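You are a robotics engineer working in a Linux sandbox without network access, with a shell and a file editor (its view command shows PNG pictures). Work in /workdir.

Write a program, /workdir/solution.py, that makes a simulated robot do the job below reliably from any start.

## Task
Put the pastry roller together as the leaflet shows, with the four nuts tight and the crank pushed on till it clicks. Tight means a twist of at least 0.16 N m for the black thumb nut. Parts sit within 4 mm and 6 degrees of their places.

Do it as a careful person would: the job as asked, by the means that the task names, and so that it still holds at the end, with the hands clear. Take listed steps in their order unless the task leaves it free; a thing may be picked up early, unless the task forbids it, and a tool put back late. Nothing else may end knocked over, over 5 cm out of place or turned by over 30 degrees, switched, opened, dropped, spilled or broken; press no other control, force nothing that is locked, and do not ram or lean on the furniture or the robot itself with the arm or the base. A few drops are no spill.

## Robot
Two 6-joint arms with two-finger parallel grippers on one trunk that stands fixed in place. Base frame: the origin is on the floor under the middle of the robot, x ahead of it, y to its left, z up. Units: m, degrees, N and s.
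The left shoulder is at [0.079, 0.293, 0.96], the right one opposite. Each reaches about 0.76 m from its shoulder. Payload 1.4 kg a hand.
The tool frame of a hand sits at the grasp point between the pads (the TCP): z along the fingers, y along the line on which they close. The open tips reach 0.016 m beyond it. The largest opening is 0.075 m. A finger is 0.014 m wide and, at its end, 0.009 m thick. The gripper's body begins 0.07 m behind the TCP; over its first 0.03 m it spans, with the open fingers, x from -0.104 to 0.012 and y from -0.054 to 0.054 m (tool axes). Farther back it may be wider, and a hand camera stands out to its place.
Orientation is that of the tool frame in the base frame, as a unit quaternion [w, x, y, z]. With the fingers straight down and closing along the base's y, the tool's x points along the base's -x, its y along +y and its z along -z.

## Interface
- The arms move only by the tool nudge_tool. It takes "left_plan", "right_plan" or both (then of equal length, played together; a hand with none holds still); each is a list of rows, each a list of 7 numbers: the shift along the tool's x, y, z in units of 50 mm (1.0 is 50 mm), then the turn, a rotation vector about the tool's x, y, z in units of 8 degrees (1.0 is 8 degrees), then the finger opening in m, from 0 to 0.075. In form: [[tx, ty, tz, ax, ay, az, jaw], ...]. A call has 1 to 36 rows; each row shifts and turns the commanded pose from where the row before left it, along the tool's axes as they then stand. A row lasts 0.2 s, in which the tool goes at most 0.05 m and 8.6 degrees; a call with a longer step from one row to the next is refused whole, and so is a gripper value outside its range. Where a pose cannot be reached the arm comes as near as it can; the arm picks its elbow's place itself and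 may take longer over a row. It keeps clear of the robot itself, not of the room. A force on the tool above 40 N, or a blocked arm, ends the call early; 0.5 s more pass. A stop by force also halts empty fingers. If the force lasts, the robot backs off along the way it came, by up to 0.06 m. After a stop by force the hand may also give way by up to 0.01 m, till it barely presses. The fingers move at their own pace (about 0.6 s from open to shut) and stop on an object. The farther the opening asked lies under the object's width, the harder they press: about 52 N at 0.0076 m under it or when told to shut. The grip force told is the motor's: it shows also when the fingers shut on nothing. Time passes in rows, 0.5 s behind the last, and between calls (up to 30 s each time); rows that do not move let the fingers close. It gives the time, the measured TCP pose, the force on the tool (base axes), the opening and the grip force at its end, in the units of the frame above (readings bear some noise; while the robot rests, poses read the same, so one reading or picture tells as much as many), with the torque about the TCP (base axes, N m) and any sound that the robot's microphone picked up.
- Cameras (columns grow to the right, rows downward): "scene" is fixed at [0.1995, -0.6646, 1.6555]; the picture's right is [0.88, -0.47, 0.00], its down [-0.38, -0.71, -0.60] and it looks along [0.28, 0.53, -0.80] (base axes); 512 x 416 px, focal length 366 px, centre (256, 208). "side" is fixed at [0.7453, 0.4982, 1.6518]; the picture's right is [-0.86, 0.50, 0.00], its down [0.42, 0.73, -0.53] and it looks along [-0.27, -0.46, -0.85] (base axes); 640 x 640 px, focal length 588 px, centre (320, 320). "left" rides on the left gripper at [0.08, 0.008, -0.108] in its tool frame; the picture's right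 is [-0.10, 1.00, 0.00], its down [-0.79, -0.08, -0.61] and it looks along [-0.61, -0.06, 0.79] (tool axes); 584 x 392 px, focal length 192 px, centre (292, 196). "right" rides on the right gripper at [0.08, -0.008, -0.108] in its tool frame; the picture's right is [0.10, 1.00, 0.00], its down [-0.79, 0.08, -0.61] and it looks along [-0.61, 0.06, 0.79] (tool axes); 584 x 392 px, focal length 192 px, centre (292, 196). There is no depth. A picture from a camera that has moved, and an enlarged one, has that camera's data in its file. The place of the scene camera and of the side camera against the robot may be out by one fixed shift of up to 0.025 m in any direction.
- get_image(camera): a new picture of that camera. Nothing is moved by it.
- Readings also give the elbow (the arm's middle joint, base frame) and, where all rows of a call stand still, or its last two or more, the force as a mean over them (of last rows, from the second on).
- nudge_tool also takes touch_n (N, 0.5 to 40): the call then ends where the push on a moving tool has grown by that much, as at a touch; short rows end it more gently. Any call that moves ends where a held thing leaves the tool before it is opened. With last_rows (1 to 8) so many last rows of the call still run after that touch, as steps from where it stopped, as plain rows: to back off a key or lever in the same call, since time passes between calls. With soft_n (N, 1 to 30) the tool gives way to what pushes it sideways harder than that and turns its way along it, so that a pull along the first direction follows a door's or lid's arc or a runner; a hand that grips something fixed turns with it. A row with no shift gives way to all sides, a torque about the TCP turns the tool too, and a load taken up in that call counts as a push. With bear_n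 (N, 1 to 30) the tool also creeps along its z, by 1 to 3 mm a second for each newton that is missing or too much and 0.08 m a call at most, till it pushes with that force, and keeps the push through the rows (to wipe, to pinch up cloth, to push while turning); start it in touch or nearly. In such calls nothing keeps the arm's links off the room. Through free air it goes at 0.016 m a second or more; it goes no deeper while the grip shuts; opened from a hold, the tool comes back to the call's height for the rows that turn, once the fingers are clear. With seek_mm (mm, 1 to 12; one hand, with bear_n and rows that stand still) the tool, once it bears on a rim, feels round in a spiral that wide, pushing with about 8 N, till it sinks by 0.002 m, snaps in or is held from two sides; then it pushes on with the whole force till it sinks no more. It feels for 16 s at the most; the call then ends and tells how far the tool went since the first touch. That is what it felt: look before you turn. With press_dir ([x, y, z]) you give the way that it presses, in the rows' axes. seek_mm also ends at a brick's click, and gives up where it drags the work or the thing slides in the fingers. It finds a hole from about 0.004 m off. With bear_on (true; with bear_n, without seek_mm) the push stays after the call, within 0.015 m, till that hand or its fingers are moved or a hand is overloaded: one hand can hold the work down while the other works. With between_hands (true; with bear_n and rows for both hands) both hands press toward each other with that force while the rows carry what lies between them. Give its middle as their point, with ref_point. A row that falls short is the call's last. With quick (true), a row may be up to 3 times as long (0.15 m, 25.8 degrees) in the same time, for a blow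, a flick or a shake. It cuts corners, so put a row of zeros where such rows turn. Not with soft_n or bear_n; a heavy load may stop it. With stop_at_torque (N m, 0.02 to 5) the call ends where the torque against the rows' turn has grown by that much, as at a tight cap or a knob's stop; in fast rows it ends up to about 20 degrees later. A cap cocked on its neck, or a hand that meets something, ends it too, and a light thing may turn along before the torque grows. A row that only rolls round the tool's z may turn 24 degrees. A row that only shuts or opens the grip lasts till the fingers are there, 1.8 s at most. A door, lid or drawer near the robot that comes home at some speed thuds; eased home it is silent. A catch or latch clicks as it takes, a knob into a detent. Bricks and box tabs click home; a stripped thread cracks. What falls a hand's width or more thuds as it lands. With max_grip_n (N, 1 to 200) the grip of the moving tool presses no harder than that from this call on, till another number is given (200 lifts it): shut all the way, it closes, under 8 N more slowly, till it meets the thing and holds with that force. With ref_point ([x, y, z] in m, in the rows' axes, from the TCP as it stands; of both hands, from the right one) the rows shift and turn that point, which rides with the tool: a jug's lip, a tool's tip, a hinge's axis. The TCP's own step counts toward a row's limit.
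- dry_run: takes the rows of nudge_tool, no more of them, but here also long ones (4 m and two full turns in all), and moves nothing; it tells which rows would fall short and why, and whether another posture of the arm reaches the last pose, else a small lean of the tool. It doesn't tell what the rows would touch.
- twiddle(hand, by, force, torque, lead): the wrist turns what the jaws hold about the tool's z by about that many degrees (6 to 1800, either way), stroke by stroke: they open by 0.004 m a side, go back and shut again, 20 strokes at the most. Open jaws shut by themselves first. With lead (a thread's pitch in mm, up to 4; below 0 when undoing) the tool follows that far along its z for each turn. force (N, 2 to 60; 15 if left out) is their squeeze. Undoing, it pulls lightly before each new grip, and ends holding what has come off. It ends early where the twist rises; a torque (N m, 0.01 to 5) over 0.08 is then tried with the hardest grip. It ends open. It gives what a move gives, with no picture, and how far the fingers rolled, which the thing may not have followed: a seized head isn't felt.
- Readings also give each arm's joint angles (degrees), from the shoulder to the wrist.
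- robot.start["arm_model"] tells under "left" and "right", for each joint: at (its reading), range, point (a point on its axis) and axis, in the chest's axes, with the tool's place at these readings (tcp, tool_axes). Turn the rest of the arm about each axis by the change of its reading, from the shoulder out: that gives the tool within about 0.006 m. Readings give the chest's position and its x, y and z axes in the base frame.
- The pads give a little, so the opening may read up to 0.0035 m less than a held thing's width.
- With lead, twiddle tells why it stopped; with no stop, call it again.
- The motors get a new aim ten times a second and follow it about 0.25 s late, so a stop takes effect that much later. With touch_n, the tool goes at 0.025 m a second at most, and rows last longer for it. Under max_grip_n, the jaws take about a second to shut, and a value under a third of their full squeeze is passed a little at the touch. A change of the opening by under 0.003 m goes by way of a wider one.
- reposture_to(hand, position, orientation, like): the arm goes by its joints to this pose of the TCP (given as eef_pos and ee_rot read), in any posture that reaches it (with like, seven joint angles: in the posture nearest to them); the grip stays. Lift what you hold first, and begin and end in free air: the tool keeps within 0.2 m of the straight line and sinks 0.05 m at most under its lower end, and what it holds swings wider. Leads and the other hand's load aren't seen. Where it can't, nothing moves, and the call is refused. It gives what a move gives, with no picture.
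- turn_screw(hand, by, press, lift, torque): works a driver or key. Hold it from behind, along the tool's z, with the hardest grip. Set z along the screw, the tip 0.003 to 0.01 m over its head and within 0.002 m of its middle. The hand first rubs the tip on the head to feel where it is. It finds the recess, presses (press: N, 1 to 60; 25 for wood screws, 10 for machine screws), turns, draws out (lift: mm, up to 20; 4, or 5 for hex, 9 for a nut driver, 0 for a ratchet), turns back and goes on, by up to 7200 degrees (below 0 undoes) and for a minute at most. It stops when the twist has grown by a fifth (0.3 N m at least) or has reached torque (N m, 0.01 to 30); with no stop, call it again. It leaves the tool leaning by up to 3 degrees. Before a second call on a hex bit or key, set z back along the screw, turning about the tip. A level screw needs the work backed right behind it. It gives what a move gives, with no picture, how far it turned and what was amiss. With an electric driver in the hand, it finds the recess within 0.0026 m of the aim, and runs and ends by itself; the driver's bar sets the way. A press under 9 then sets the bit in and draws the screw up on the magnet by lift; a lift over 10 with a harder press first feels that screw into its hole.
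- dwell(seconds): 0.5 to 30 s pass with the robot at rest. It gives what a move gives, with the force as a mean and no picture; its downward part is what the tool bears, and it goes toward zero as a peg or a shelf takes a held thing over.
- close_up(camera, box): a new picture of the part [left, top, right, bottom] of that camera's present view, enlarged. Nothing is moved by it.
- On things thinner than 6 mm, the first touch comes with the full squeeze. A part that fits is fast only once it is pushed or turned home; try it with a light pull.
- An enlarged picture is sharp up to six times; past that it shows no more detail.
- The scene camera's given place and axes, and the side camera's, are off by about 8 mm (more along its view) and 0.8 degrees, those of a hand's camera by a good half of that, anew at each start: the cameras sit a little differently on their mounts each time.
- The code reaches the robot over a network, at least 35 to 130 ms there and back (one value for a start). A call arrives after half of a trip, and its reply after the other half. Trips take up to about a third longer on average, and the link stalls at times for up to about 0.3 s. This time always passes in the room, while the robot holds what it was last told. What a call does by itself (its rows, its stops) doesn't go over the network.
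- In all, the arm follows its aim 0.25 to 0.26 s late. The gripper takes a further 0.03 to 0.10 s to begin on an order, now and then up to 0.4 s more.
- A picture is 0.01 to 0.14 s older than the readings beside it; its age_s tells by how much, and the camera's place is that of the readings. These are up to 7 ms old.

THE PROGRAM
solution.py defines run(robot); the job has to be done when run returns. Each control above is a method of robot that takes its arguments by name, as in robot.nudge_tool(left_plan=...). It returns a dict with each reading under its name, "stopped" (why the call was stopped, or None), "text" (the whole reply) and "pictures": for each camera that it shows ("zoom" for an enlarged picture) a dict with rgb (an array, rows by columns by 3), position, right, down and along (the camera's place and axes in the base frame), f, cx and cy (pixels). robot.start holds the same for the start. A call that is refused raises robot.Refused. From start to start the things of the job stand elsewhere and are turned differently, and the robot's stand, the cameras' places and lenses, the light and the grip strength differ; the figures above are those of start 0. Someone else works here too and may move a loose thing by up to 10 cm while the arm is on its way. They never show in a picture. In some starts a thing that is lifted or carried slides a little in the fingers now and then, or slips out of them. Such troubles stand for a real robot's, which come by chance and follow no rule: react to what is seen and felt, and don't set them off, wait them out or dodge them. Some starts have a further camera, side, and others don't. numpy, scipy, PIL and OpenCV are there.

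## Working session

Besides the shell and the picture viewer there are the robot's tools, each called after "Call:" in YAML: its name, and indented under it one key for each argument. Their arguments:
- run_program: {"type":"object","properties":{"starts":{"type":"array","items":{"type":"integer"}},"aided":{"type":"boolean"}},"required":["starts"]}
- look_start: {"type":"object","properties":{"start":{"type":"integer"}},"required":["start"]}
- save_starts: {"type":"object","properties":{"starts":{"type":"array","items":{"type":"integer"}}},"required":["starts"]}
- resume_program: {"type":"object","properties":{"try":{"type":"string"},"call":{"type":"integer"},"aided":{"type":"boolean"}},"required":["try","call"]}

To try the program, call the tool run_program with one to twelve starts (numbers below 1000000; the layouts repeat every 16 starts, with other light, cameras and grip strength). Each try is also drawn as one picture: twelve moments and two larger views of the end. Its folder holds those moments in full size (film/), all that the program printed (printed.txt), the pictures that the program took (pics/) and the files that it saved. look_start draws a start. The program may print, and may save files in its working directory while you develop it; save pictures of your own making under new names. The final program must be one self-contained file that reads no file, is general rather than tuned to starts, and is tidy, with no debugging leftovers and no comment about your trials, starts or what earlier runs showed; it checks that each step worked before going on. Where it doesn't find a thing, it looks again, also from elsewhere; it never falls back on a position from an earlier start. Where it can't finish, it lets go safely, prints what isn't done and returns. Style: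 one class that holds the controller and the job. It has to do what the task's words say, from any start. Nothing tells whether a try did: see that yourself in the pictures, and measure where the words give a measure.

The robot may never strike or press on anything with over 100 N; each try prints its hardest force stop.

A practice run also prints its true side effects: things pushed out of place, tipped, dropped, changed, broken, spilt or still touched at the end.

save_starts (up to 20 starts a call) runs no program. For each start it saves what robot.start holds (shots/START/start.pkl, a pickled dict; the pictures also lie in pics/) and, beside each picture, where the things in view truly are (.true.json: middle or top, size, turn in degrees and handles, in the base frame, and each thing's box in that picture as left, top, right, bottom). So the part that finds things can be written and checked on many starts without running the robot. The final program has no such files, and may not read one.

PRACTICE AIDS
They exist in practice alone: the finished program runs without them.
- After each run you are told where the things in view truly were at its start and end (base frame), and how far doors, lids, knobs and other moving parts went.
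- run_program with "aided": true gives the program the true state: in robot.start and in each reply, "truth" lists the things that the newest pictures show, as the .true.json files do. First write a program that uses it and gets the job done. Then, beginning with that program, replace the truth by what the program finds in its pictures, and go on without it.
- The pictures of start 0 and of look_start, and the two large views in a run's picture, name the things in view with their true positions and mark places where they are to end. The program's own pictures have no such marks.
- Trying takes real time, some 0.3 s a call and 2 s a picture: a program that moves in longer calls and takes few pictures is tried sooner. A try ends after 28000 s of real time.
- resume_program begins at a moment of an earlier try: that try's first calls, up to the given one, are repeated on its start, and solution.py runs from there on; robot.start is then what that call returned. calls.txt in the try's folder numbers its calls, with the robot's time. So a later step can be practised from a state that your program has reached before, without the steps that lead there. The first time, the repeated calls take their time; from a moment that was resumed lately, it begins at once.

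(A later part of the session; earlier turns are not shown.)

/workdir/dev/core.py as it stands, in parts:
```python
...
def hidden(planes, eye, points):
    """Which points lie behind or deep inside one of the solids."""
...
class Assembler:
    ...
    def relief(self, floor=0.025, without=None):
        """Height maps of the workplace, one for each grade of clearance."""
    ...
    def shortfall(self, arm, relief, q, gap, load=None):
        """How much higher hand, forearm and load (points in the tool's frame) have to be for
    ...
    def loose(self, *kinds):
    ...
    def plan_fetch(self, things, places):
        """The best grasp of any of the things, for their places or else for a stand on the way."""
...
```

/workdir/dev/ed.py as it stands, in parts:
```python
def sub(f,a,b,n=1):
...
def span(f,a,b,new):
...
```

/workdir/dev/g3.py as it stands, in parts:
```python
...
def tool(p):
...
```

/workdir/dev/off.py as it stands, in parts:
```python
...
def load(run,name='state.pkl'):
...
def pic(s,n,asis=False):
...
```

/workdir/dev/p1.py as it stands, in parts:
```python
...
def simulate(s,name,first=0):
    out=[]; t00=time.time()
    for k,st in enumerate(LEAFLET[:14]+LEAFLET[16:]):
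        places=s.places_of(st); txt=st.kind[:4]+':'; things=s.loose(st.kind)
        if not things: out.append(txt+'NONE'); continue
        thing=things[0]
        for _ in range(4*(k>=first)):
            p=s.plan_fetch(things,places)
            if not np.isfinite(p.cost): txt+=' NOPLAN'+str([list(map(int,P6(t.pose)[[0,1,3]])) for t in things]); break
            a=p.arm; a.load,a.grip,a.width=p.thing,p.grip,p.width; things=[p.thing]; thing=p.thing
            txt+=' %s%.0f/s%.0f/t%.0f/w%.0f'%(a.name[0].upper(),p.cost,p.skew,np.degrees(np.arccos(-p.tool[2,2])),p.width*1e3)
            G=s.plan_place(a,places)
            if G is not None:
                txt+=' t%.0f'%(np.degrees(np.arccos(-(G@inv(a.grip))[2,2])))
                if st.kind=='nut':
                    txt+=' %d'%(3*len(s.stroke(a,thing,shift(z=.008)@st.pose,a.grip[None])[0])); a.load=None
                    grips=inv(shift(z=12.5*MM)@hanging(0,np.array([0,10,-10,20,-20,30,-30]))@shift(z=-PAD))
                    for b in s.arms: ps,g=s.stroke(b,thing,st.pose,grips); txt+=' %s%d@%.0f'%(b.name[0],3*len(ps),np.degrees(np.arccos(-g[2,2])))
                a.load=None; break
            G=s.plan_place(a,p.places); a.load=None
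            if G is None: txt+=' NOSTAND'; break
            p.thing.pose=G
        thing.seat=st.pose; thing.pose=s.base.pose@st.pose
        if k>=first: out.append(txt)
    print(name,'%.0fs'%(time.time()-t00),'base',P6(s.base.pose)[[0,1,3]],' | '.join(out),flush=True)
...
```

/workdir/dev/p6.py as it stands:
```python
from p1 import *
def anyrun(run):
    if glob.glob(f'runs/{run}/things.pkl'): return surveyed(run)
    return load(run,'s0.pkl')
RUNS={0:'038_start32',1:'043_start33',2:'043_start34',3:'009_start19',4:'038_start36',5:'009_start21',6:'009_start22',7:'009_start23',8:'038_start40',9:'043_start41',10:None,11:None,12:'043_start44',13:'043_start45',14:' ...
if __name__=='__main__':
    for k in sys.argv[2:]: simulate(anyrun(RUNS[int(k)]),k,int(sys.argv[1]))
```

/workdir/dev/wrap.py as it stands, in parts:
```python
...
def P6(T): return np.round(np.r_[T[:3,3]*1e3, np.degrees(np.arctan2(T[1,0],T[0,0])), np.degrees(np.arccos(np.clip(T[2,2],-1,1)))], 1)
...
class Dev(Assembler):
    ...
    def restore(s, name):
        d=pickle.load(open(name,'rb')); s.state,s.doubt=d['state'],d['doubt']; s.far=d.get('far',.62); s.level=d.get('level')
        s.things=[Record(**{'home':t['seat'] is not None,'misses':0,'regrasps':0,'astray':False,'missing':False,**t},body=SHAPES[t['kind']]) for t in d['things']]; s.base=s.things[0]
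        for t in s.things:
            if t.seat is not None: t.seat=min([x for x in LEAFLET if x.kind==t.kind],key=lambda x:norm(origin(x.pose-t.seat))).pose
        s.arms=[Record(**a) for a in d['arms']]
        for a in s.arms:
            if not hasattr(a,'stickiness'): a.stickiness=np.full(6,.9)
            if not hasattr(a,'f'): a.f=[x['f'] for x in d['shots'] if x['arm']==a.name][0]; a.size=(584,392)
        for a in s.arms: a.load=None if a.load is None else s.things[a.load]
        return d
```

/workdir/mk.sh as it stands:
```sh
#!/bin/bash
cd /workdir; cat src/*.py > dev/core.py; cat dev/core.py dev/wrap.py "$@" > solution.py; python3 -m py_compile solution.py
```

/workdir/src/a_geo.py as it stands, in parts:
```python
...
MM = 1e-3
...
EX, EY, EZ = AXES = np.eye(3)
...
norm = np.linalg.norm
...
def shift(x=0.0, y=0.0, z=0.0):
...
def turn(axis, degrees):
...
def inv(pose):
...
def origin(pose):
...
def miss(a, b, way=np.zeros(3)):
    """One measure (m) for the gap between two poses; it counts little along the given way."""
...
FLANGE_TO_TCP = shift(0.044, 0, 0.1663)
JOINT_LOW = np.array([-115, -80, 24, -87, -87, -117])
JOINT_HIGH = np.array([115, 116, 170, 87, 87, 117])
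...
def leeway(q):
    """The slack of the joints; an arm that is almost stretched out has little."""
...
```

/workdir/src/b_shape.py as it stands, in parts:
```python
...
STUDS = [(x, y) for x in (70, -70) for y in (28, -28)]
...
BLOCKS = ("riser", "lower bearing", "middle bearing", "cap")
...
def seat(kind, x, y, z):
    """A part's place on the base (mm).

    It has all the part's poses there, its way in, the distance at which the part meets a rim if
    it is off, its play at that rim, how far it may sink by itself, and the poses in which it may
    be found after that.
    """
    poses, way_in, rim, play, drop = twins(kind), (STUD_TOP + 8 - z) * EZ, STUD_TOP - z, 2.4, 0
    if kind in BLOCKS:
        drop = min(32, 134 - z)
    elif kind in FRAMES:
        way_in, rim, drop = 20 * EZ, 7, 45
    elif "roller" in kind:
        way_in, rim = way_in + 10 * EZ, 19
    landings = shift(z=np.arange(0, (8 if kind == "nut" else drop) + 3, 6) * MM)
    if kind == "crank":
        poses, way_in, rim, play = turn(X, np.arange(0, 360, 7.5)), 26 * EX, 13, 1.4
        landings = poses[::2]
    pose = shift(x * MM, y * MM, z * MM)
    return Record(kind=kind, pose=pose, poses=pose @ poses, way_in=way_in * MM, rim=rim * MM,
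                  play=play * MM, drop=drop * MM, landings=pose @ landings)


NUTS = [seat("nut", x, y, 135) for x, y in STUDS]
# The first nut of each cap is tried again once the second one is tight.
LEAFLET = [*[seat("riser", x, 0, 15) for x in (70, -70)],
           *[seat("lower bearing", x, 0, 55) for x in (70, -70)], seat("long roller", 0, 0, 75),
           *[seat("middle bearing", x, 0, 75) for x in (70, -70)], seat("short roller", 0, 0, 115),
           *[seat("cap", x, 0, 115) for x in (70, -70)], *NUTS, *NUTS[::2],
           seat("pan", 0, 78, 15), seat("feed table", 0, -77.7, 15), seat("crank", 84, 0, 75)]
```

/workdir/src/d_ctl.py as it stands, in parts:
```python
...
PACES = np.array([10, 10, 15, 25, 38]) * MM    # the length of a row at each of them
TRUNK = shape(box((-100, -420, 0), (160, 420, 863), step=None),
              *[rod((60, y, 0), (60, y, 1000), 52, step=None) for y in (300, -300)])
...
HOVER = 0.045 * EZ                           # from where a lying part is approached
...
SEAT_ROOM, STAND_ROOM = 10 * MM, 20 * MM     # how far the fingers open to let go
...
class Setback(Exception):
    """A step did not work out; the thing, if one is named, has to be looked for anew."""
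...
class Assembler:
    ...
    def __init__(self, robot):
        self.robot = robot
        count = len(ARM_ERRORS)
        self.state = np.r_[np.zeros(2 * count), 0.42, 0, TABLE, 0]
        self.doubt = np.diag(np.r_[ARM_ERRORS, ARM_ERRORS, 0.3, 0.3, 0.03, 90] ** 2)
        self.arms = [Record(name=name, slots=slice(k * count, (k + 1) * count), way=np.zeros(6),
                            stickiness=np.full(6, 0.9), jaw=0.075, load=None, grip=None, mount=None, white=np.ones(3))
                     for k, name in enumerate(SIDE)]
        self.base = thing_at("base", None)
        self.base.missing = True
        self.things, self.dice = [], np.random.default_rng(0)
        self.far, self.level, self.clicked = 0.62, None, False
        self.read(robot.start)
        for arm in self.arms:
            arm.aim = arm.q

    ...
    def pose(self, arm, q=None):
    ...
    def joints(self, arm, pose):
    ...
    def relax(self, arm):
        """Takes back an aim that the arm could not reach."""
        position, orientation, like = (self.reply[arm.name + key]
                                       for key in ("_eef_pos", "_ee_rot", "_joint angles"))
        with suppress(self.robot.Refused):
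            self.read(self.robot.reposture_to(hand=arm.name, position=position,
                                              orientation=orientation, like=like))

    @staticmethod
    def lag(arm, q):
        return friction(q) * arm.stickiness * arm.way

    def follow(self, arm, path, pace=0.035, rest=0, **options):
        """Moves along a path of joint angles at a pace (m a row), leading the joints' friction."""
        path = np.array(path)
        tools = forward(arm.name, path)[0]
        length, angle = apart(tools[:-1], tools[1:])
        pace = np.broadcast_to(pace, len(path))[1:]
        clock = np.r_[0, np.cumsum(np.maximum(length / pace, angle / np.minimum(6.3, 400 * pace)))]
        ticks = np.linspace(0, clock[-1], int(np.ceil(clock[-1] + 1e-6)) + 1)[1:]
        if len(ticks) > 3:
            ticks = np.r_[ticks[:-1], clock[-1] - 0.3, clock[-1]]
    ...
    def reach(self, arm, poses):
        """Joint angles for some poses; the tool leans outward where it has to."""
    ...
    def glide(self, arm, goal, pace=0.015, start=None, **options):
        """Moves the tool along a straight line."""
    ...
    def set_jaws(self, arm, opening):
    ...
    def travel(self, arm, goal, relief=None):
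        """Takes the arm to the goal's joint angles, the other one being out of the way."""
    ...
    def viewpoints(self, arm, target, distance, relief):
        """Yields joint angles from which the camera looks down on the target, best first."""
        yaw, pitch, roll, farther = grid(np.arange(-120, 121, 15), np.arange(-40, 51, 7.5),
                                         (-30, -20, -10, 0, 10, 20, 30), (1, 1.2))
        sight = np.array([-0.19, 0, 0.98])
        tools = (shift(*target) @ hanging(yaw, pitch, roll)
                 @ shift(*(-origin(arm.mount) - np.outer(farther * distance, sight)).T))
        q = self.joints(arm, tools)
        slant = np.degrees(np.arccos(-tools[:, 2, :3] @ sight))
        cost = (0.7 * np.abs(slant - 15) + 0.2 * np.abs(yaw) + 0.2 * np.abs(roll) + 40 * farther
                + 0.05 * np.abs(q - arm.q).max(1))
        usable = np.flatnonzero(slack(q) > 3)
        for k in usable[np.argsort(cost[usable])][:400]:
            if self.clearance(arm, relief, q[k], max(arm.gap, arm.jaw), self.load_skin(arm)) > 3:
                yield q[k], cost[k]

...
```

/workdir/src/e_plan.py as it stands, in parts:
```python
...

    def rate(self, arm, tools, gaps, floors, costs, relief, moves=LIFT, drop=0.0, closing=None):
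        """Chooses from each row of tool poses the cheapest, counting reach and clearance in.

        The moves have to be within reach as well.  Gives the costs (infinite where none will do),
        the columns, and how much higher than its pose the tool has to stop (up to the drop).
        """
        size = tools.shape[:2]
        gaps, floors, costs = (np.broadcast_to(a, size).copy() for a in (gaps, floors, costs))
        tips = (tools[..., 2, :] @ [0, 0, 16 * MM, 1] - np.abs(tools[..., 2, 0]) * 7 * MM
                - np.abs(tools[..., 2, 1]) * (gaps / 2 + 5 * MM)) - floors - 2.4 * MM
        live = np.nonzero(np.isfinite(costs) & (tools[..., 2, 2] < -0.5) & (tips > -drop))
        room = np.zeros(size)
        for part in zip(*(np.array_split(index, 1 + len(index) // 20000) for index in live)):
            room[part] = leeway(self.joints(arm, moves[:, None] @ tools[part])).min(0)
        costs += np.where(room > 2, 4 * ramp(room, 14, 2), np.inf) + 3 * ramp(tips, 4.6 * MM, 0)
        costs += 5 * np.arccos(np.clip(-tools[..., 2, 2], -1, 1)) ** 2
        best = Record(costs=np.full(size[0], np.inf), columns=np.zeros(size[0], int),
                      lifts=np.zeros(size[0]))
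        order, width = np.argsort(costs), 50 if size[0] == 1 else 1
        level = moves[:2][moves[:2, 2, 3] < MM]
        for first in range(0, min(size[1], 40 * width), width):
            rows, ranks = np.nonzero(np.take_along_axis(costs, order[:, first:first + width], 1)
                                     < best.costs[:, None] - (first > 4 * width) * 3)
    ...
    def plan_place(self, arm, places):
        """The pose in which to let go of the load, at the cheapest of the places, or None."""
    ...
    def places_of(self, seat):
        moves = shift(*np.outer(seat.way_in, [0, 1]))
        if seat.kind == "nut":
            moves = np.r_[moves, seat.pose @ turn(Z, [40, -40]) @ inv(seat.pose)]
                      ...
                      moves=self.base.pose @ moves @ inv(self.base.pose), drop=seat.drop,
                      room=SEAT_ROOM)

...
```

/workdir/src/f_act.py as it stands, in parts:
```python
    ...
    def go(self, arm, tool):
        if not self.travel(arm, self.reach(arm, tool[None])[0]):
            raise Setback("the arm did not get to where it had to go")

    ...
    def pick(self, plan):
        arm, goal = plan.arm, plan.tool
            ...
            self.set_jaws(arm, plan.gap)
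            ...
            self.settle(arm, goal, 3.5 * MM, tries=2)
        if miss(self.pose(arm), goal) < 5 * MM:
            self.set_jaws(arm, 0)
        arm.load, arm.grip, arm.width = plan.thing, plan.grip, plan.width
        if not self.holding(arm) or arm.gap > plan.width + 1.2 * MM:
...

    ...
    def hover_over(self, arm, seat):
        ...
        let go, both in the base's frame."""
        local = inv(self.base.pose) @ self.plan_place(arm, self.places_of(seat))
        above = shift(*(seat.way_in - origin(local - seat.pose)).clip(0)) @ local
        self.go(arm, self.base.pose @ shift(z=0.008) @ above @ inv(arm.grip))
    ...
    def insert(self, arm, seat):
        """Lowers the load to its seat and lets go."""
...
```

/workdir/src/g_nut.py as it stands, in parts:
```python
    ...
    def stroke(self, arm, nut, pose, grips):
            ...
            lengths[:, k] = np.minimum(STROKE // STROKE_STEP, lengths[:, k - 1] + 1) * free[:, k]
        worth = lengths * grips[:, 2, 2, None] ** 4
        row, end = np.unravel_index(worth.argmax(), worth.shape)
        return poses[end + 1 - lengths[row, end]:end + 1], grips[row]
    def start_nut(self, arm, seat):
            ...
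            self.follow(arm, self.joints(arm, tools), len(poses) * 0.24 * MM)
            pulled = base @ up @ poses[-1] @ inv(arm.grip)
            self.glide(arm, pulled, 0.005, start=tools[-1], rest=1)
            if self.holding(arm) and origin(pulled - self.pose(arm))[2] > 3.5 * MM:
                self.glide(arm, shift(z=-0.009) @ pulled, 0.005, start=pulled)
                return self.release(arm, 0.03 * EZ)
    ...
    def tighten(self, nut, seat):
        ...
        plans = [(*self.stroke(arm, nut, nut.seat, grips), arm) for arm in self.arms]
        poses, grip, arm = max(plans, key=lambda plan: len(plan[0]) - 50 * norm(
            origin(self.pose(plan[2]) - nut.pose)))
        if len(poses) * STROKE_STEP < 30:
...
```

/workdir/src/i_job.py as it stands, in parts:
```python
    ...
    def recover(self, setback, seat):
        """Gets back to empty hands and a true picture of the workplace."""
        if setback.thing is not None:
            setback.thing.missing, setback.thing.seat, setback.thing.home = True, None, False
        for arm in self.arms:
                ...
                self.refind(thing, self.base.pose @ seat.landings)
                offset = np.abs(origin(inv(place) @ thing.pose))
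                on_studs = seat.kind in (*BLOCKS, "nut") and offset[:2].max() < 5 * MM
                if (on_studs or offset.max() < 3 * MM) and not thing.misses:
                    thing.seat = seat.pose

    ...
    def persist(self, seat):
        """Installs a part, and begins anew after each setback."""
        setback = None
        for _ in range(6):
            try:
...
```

```bash
cd /workdir; export OMP_NUM_THREADS=1; cat > dev/e1.py <<'E'
import sys; sys.path.insert(0,'dev')
from ed import *
sub('src/a_geo.py','JOINT_LOW = np.array([-115, -80, 24,','JOINT_LOW = np.array([-115, -80, 30,')
sub('src/b_shape.py','''turn(X, np.arange(0, 360, 7.5)), 26 * EX, 13, 1.4''','''turn(X, np.arange(0, 360, 7.5)), 24 * EX, 11, 1.4''')
span('src/b_shape.py','NUTS = [seat(',None,'''LEAFLET = [*[seat("riser", x, 0, 15) for x in (70, -70)],
           *[seat("lower bearing", x, 0, 55) for x in (70, -70)], seat("long roller", 0, 0, 75),
           *[seat("middle bearing", x, 0, 75) for x in (70, -70)], seat("short roller", 0, 0, 115),
           *[seat("cap", x, 0, 115) for x in (70, -70)], *[seat("nut", x, y, 135) for x, y in STUDS],
           seat("pan", 0, 78, 15), seat("feed table", 0, -77.7, 15), seat("crank", 86, 0, 75)]
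''')
sub('src/d_ctl.py','(160, 420, 863)','(160, 420, 867)')
sub('src/d_ctl.py','''stickiness=np.full(6, 0.9), jaw=0.075, load=None, grip=None, mount=None, white=np.ones(3))''',
'''stickiness=np.full(6, 0.9), jaw=0.075, load=None, grip=None, mount=None,
                            white=np.ones(3), mishaps=[])''')
sub('src/d_ctl.py','''self.far, self.level, self.clicked = 0.62, None, False''','''self.far, self.level, self.clicked, self.attempt = 0.62, None, False, None''')
sub('src/d_ctl.py','''                + 0.05 * np.abs(q - arm.q).max(1))
''','''                + 0.05 * np.abs(q - arm.q).max(1)
                + 50 * hidden(TRUNK.planes[:1], target - 0.025 * EX, origin(tools @ arm.mount)))
''')
sub('src/e_plan.py','''    def rate(self, arm''','''    @staticmethod
    def dread(arm, q):
        """How near some joint angles are to those in which the present step went wrong."""
        return sum((np.exp(-(norm(q - mishap, axis=-1) / 20) ** 2) for mishap in arm.mishaps), 0 * q[..., 0])

    def rate(self, arm''')
sub('src/e_plan.py','''            room[part] = leeway(self.joints(arm, moves[:, None] @ tools[part])).min(0)
''','''            q = self.joints(arm, moves[:, None] @ tools[part])
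            room[part] = leeway(q).min(0)
            costs[part] += 5 * self.dread(arm, q).max(0)
''')
sub('src/e_plan.py','''                      room=SEAT_ROOM)''','''                      room=0 if seat.kind == "crank" else SEAT_ROOM)''')
sub('src/f_act.py','''        if not self.travel(arm, self.reach(arm, tool[None])[0]):
''','''        self.attempt = arm, self.reach(arm, tool[None])[0]
        if not self.travel(*self.attempt):
''')
sub('src/f_act.py','''        if miss(self.pose(arm), goal) < 5 * MM:
            self.set_jaws(arm, 0)
        arm.load''','''        if miss(self.pose(arm), goal) > 5 * MM:
            self.glide(arm, shift(*HOVER) @ goal)
            plan.thing.misses += 1
            raise Setback(f"the fingers did not get to the {plan.thing.kind}")
        self.set_jaws(arm, 0)
        arm.load''')
sub('src/f_act.py','''        local = inv(self.base.pose) @ self.plan_place(arm, self.places_of(seat))
''','''        place = self.plan_place(arm, self.places_of(seat))
        if place is None:
            raise Setback(f"the {seat.kind} cannot be put in as it is held")
        local = inv(self.base.pose) @ place
''')
sub('src/g_nut.py','''        worth = lengths * grips[:, 2, 2, None] ** 4
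''','''        starts = np.take_along_axis(self.dread(arm, q), np.arange(len(poses)) - (lengths - 1).clip(0), 1)
        worth = lengths * grips[:, 2, 2, None] ** 4 / (1 + starts)
''')
sub('src/g_nut.py','''            pulled = base @ up @ poses[-1] @ inv(arm.grip)
''','''            pulled = base @ shift(z=0.023) @ poses[-1] @ inv(arm.grip)
''')
sub('src/g_nut.py','''origin(pulled - self.pose(arm))[2] > 3.5 * MM:
                self.glide(arm, shift(z=-0.009) @ pulled''','''origin(pulled - self.pose(arm))[Z] > 8.5 * MM:
                self.glide(arm, shift(z=-0.014) @ pulled''')
sub('src/g_nut.py','''key=lambda plan: len(plan[0]) - 50 * norm(
            origin(self.pose(plan[2]) - nut.pose)))''','''key=lambda plan: len(plan[0]) / (1 + len(plan[2].mishaps))
                               - 50 * norm(origin(self.pose(plan[2]) - nut.pose)))''')
sub('src/i_job.py','''        if setback.thing is not None:
''','''        if self.attempt:
            self.attempt[0].mishaps.append(self.attempt[1])
        if setback.thing is not None:
''')
sub('src/i_job.py','''                offset = np.abs(origin(inv(place) @ thing.pose))
                on_studs = seat.kind in (*BLOCKS, "nut") and offset[:2].max() < 5 * MM
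                if (on_studs or offset.max() < 3 * MM) and not thing.misses:
''','''                offset = np.abs(origin(inv(place) @ thing.pose))
                threaded = seat.kind in (*BLOCKS, "nut", "crank") and offset[seat.way_in == 0].max() < 5 * MM
                if (threaded or offset.max() < 3 * MM) and not thing.misses:
''')
sub('src/i_job.py','''        setback = None
        for _ in range(6):''','''        setback = self.attempt = None
        for arm in self.arms:
            arm.mishaps = []
        for _ in range(8):''')
sub('dev/p1.py','LEAFLET[:14]+LEAFLET[16:]','LEAFLET')
sub('dev/off.py',"    s.arms=[Record(**a) for a in d['arms']]","    s.arms=[Record(**{'mishaps':[],**a}) for a in d['arms']]")
sub('dev/wrap.py',"s.arms=[Record(**a) for a in d['arms']]","s.arms=[Record(**{'mishaps':[],**a}) for a in d['arms']]")
sub('dev/p6.py',"10:None,11:None","10:'046_start58',11:'046_start59'")
E
rm -rf src_bak3; cp -r src src_bak3; python3 dev/e1.py && ./mk.sh dev/r6.py; grep -n "NUTS" src/*.py dev/wrap.py; dev/L 046_start73 0 80 | grep "thing"; grep -c . runs/046_start73/log.txt; tail -n1 runs/046_start*/log.txt; free -m
```

```text
[62 129] thing base [361.2 -253.2 738.7 92.9 0. ] 0.00 0.00
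[62 129] thing cap [557.1 -122. 739.3 -1.9 1.3] 0.73 0.00
[62 129] thing cap [478.8 82.4 743.6 154.5 2. ] 0.73 0.00
[62 129] thing lower bearing [288.3 147.9 743.2 117.4 0.6] 0.68 0.00
[62 129] thing lower bearing [342.8 82.3 743.2 90.2 0.7] 0.68 0.00
[62 129] thing riser [366.6 18.7 743.2 134.3 1.5] 0.72 0.00
[62 129] thing riser [313. 232.6 742.9 88.9 0.5] 0.51 0.00
[62 129] thing pan [545. -313.2 740.3 76.9 1.7] 0.71 0.00
[62 129] thing middle bearing [232.9 318.3 739.3 156. 0.9] 0.69 0.00
[62 129] thing middle bearing [362.8 -79.8 739.1 42.7 0.9] 0.69 0.00
[62 129] thing long roller [232.2 -522.1 768.7 -90.4 0.4] 0.55 0.57
[62 129] thing short roller [307.4 -521.5 768.4 -90.3 0.3] 0.53 0.00
[62 129] thing crank [396. -560.9 755.1 -90.2 3.2] 0.58 0.00
[62 129] thing nut [467.1 207.5 742.7 0. 0.2] 0.70 0.00
[62 129] thing nut [277.4 0.4 742.7 0. 0.1] 0.62 0.00
[62 129] thing nut [240.4 74.7 742.7 -0. 0.1] 0.61 0.00
[62 129] thing nut [195.9 -199.7 738.7 0. 0.1] 0.49 0.00
[62 129] thing feed table [439.7 -427.6 743.4 169.1 0.7] 0.64 0.00
[62 129] thing tray [358.7 111. 738.7 -0.3 0. ] 0.00 0.00
[62 129] thing tray [352.8 -521.4 738.7 -0.3 0. ] 0.00 0.00
[62 129] thing cradle [232.2 -522.1 768.7 -90.4 0.4] 0.00 0.00
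[62 129] thing cradle [307.4 -521.5 768.4 -90.3 0.3] 0.00 0.00
492
==> runs/046_start58/log.txt <==
[657 1218] END cpu 279 mem 447

==> runs/046_start59/log.txt <==
[723 1565] END cpu 309 mem 480

==> runs/046_start64/log.txt <==
[875 1922] END cpu 320 mem 460

==> runs/046_start66/log.txt <==
[817 1693] END cpu 282 mem 429

==> runs/046_start72/log.txt <==
[835 1875] END cpu 366 mem 456

==> runs/046_start73/log.txt <==
[815 1774] END cpu 606 mem 541

==> runs/046_start77/log.txt <==
[900 1919] END cpu 306 mem 478
               total        used        free      shared  buff/cache   available
Mem:            3987         351        3552          13         314        3635
Swap:              0           0           0
```

```bash
cd /workdir; export OMP_NUM_THREADS=1; cat > dev/d12.py <<'E'
import sys; sys.path.insert(0,'dev')
from d2 import *
s=load('046_start73','back583.pkl')
import glob
print([ (t.kind,P6(t.pose)) for t in s.things if t.seat is None])
s2=load('046_start73',sorted(glob.glob('runs/046_start73/back*.pkl'))[-1].split('/')[-1])
ims=[]
for n in [x['n'] for x in s2.d['shots'] if 583<x['n']<=591 or 623<x['n']<=629]:
    cv2.imwrite('/tmp/v%d.png'%n,pic(s2,n).rgb[:,:,::-1]); ims.append('/tmp/v%d.png'%n)
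print(ims)
t=[t for t in s.loose('nut') if abs(t.pose[0,3]-.195)<.02]; t[0].missing=False; t[0].misses=0
for k in range(3):
    p=s.plan_fetch(t,s.places_of(LEAFLET[12])); q=s.joints(p.arm,p.tool); print(p.cost,p.arm.name,P6(p.tool),q,s.shortfall(p.arm,s.relief(-1),q,p.gap)*1e3)
    p.arm.mishaps.append(s.joints(p.arm,shift(*HOVER)@p.tool))
E
python3 dev/d12.py; python3 mont.py /tmp/m.png 3 0.8 /tmp/v5[89]*.png /tmp/v62*.png
```

```text
[('base', array([ 360.4, -252. ,  740.3,   92.9,    0. ])), ('pan', array([ 545. , -313.2,  740.3,   76.9,    1.7])), ('crank', array([ 396. , -560.9,  755.1,  -90.2,    3.2])), ('nut', array([ 192.8, -200.8,  740.9,    0. ,    0.3])), ('feed table', array([ 439.7, -427.6,  743.4,  169.1,    0.7])), ('tray', array([352.1, 111. , 743.4,  -0.1,   0. ])), ('tray', array([ 355.5, -516. ,  740. ,   -0.5,    0. ])), ('cradle', array([ 232.2, -522.1,  768.7,  -90.4,    0.4])), ('cradle', array([ 307.4, -521.5,  768.4,  -90.3,    0.3])), ('nut', array([ 430.2, -361.5,  739.2,    0. ,    3.4]))]
['/tmp/v587.png', '/tmp/v589.png', '/tmp/v591.png', '/tmp/v625.png', '/tmp/v627.png', '/tmp/v629.png']
14.110800517582703 right [ 193.8 -200.5  766.9 -165.   172.8] [ 29.71  17.71 143.86  25.29  -4.88  18.33] [ -4.12  -0.62  93.02 139.74]
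20.901800516058074 left [ 193.8 -200.5  766.9 -165.   172.8] [-67.4   71.38  40.97  68.05   9.9  -84.  ] [ -4.12  -0.62  93.01 139.73]
28.879937088581766 left [ 193.8 -200.5  763.9 -165.   172.8] [-67.41  71.63  41.15  67.61   9.9  -84.  ] [ -1.12   2.38  96.01 142.73]
```

View /tmp/m.png

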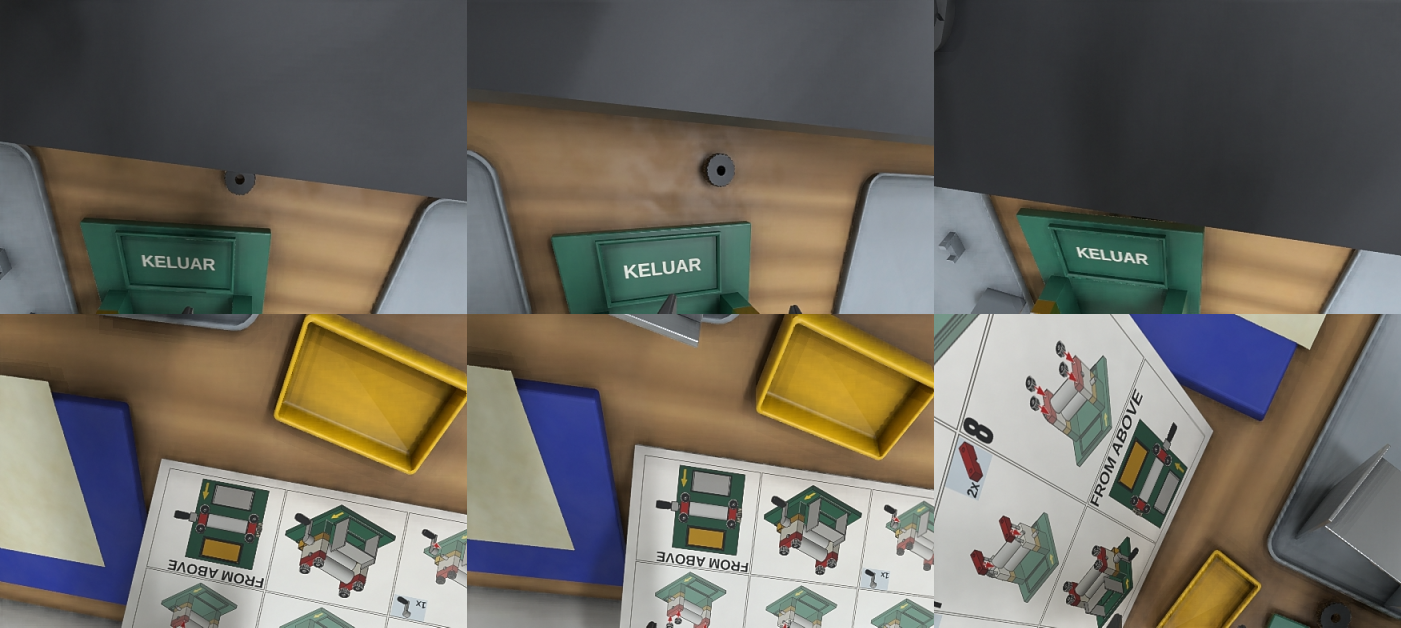

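```bash
cd /workdir; export OMP_NUM_THREADS=1; sed -i "s/8:'038_start40',9:'043_start41'/8:'046_start72',9:'046_start73'/" dev/p6.py; (timeout 560 python3 dev/p6.py 10 8 9 10 11 12 0 1 2 > /tmp/pa.txt 2>&1 &) ; timeout 560 python3 dev/p6.py 10 3 4 5 6 7 13 14 15 > /tmp/pb.txt 2>&1; sleep 20; cat /tmp/pa.txt /tmp/pb.txt
```

```text
8 28s base [ 362.8 -265.8   87. ] nut: R3/s0/t0/w28 t0 210 l66@30 r210@0 | nut: R3/s0/t0/w28 t0 210 l0@0 r210@0 | nut: R4/s0/t8/w28 t7 210 l0@0 r210@0 | nut: R10/s0/t38/w28 t38 198 l0@0 r210@0 | pan: R4/s0/t8/w3 t7 | feed: R3/s0/t15/w54 t15 | cran: R22/s0/t11/w20 R15/s0/t47/w51 t0
9 48s base [ 361.2 -253.2   92.9] nut: R3/s0/t0/w28 t0 210 l99@30 r210@0 | nut: R3/s0/t0/w28 t0 210 l42@30 r210@0 | nut: R13/s0/t45/w28 t45 180 l0@0 r210@0 | nut: R19/s0/t7/w28 t7 210 l0@0 r210@0 | pan: R3/s0/t2/w3 t0 | feed: R3/s0/t16/w54 t15 | cran: R18/s0/t3/w20 L7/s0/t2/w51 t15
10 34s base [ 508.   -83.3 -104.5] nut: R5/s0/t8/w28 t8 210 l0@0 r210@10 | nut: R15/s0/t45/w28 t45 189 l0@0 r210@0 | nut: L15/s0/t45/w28 t45 87 l0@0 r96@30 | nut: L20/s0/t7/w28 R8/s0/t23/w28 t23 117 l102@30 r117@20 | pan: R11/s0/t29/w3 t30 | feed: R3/s0/t21/w54 t23 | cran: R11/s0/t4/w20 R8/s0/t24/w51 t38
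11 40s base [420.1  82.1 -82.4] nut: L7/s0/t15/w28 t15 147 l165@20 r141@20 | nut: L5/s0/t7/w28 t8 210 l210@10 r210@10 | nut: L3/s0/t0/w28 t0 210 l210@0 r0@0 | nut: L3/s0/t0/w28 t0 210 l210@0 r96@30 | pan: L17/s15/t45/w3 t45 | feed: L16/s0/t53/w54 t52 | cran: R12/s0/t5/w20 R8/s0/t32/w51 t30
12 38s base [313.  -60.8  81.2] nut: L3/s0/t0/w28 t0 210 l210@0 r210@0 | nut: L3/s0/t0/w28 t0 210 l210@0 r210@0 | nut: L6/s0/t15/w28 t15 195 l210@10 r210@0 | nut: L15/s8/t24/w28 t23 132 l135@20 r210@0 | pan: R16/s0/t15/w54 t15 | feed: R3/s0/t13/w54 t15 | cran: R13/s0/t2/w20 R8/s0/t24/w51 t7
3 19s base [ 346.6 -159.6  -93.1] nut: R3/s0/t0/w28 t0 210 l0@0 r210@0 | nut: R7/s0/t22/w28 t23 210 l3@30 r210@0 | nut: L8/s0/t22/w28 t23 141 l147@20 r210@0 | nut: L10/s0/t37/w28 t38 174 l210@10 r210@0 | pan: R3/s0/t2/w3 t0 | feed: R3/s0/t21/w54 t23 | cran: R6/s0/t12/w51 t15
4 29s base [ 413.2 -116.6  -92.1] nut: R10/s0/t38/w28 t38 192 l0@0 r210@0 | nut: L12/s0/t45/w28 t45 108 l30@30 r210@0 | nut: L9/s0/t30/w28 t30 144 l123@20 r210@10 | nut: L10/s0/t37/w28 t38 171 l210@10 r210@0 | pan: R5/s0/t15/w3 t15 | feed: R17/s8/t38/w3 t38 | cran: R16/s0/t19/w51 t15
5 18s base [ 438.  -158.5  -91. ] nut: R3/s0/t0/w28 t0 210 l0@0 r210@0 | nut: R3/s0/t1/w28 t0 210 l0@0 r210@0 | nut: L10/s0/t38/w28 t38 108 l87@30 r210@10 | nut: L9/s0/t30/w28 t30 135 l105@20 r210@0 | pan: R15/s8/t18/w3 t15 | feed: R9/s8/t24/w54 t23 | cran: R16/s0/t21/w51 t8
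6 22s base [ 434.1 -111.4  -85.9] nut: R6/s0/t1/w28 t0 210 l0@0 r210@0 | nut: L13/s0/t44/w28 t45 96 l0@0 r210@0 | nut: L9/s0/t30/w28 t30 129 l135@30 r210@10 | nut: L10/s0/t37/w28 t38 168 l183@10 r210@0 | pan: R13/s30/t31/w3 t30 | feed: R4/s0/t31/w54 t30 | cran: R11/s0/t13/w20 R7/s0/t5/w51 t8
7 22s base [ 333.3 -150.5  -83.9] nut: R3/s0/t1/w28 t0 210 l0@0 r210@0 | nut: R3/s0/t0/w28 t0 210 l0@0 r210@0 | nut: L6/s0/t15/w28 t15 156 l156@10 r210@0 | nut: L5/s0/t8/w28 t8 210 l210@10 r210@0 | pan: R3/s0/t2/w3 t0 | feed: R3/s0/t15/w54 t15 | cran: R4/s0/t2/w51 t8
13 30s base [ 418.9 -181.7   27.9] nut: R7/s0/t0/w28 t0 210 l0@0 r210@0 | nut: R12/s0/t37/w28 t38 183 l0@0 r210@10 | nut: L11/s0/t38/w28 t38 102 l72@30 r210@0 | nut: L8/s0/t0/w28 R3/s0/t0/w28 t0 210 l0@0 r210@0 | pan: R3/s0/t2/w3 t0 | feed: R3/s0/t20/w54 t23 | cran: R11/s0/t20/w51 t15
14 14s base [ 358.9 -206.6  -87.6] nut: R3/s0/t1/w28 t0 210 l0@0 r210@0 | nut: R3/s0/t0/w28 t0 210 l0@0 r210@0 | nut: L10/s0/t37/w28 t37 120 l108@30 r210@0 | nut: L8/s0/t22/w28 t23 117 l117@20 r210@0 | pan: R3/s0/t3/w3 t0 | feed: R8/s8/t25/w54 t23 | cran: R6/s0/t14/w51 t15
15 29s base [ 395.3 -236.9  175.1] nut: R3/s0/t0/w28 t0 210 l0@0 r210@0 | nut: R3/s0/t0/w28 t0 210 l60@30 r210@0 | nut: R4/s0/t0/w28 t0 210 l0@0 r210@0 | nut: L8/s0/t0/w28 R3/s0/t0/w28 t0 210 l0@0 r210@0 | pan: R11/s8/t25/w3 t23 | feed: R3/s0/t23/w54 t23 | cran: R10/s0/t21/w20 R4/s0/t9/w51 t7
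```

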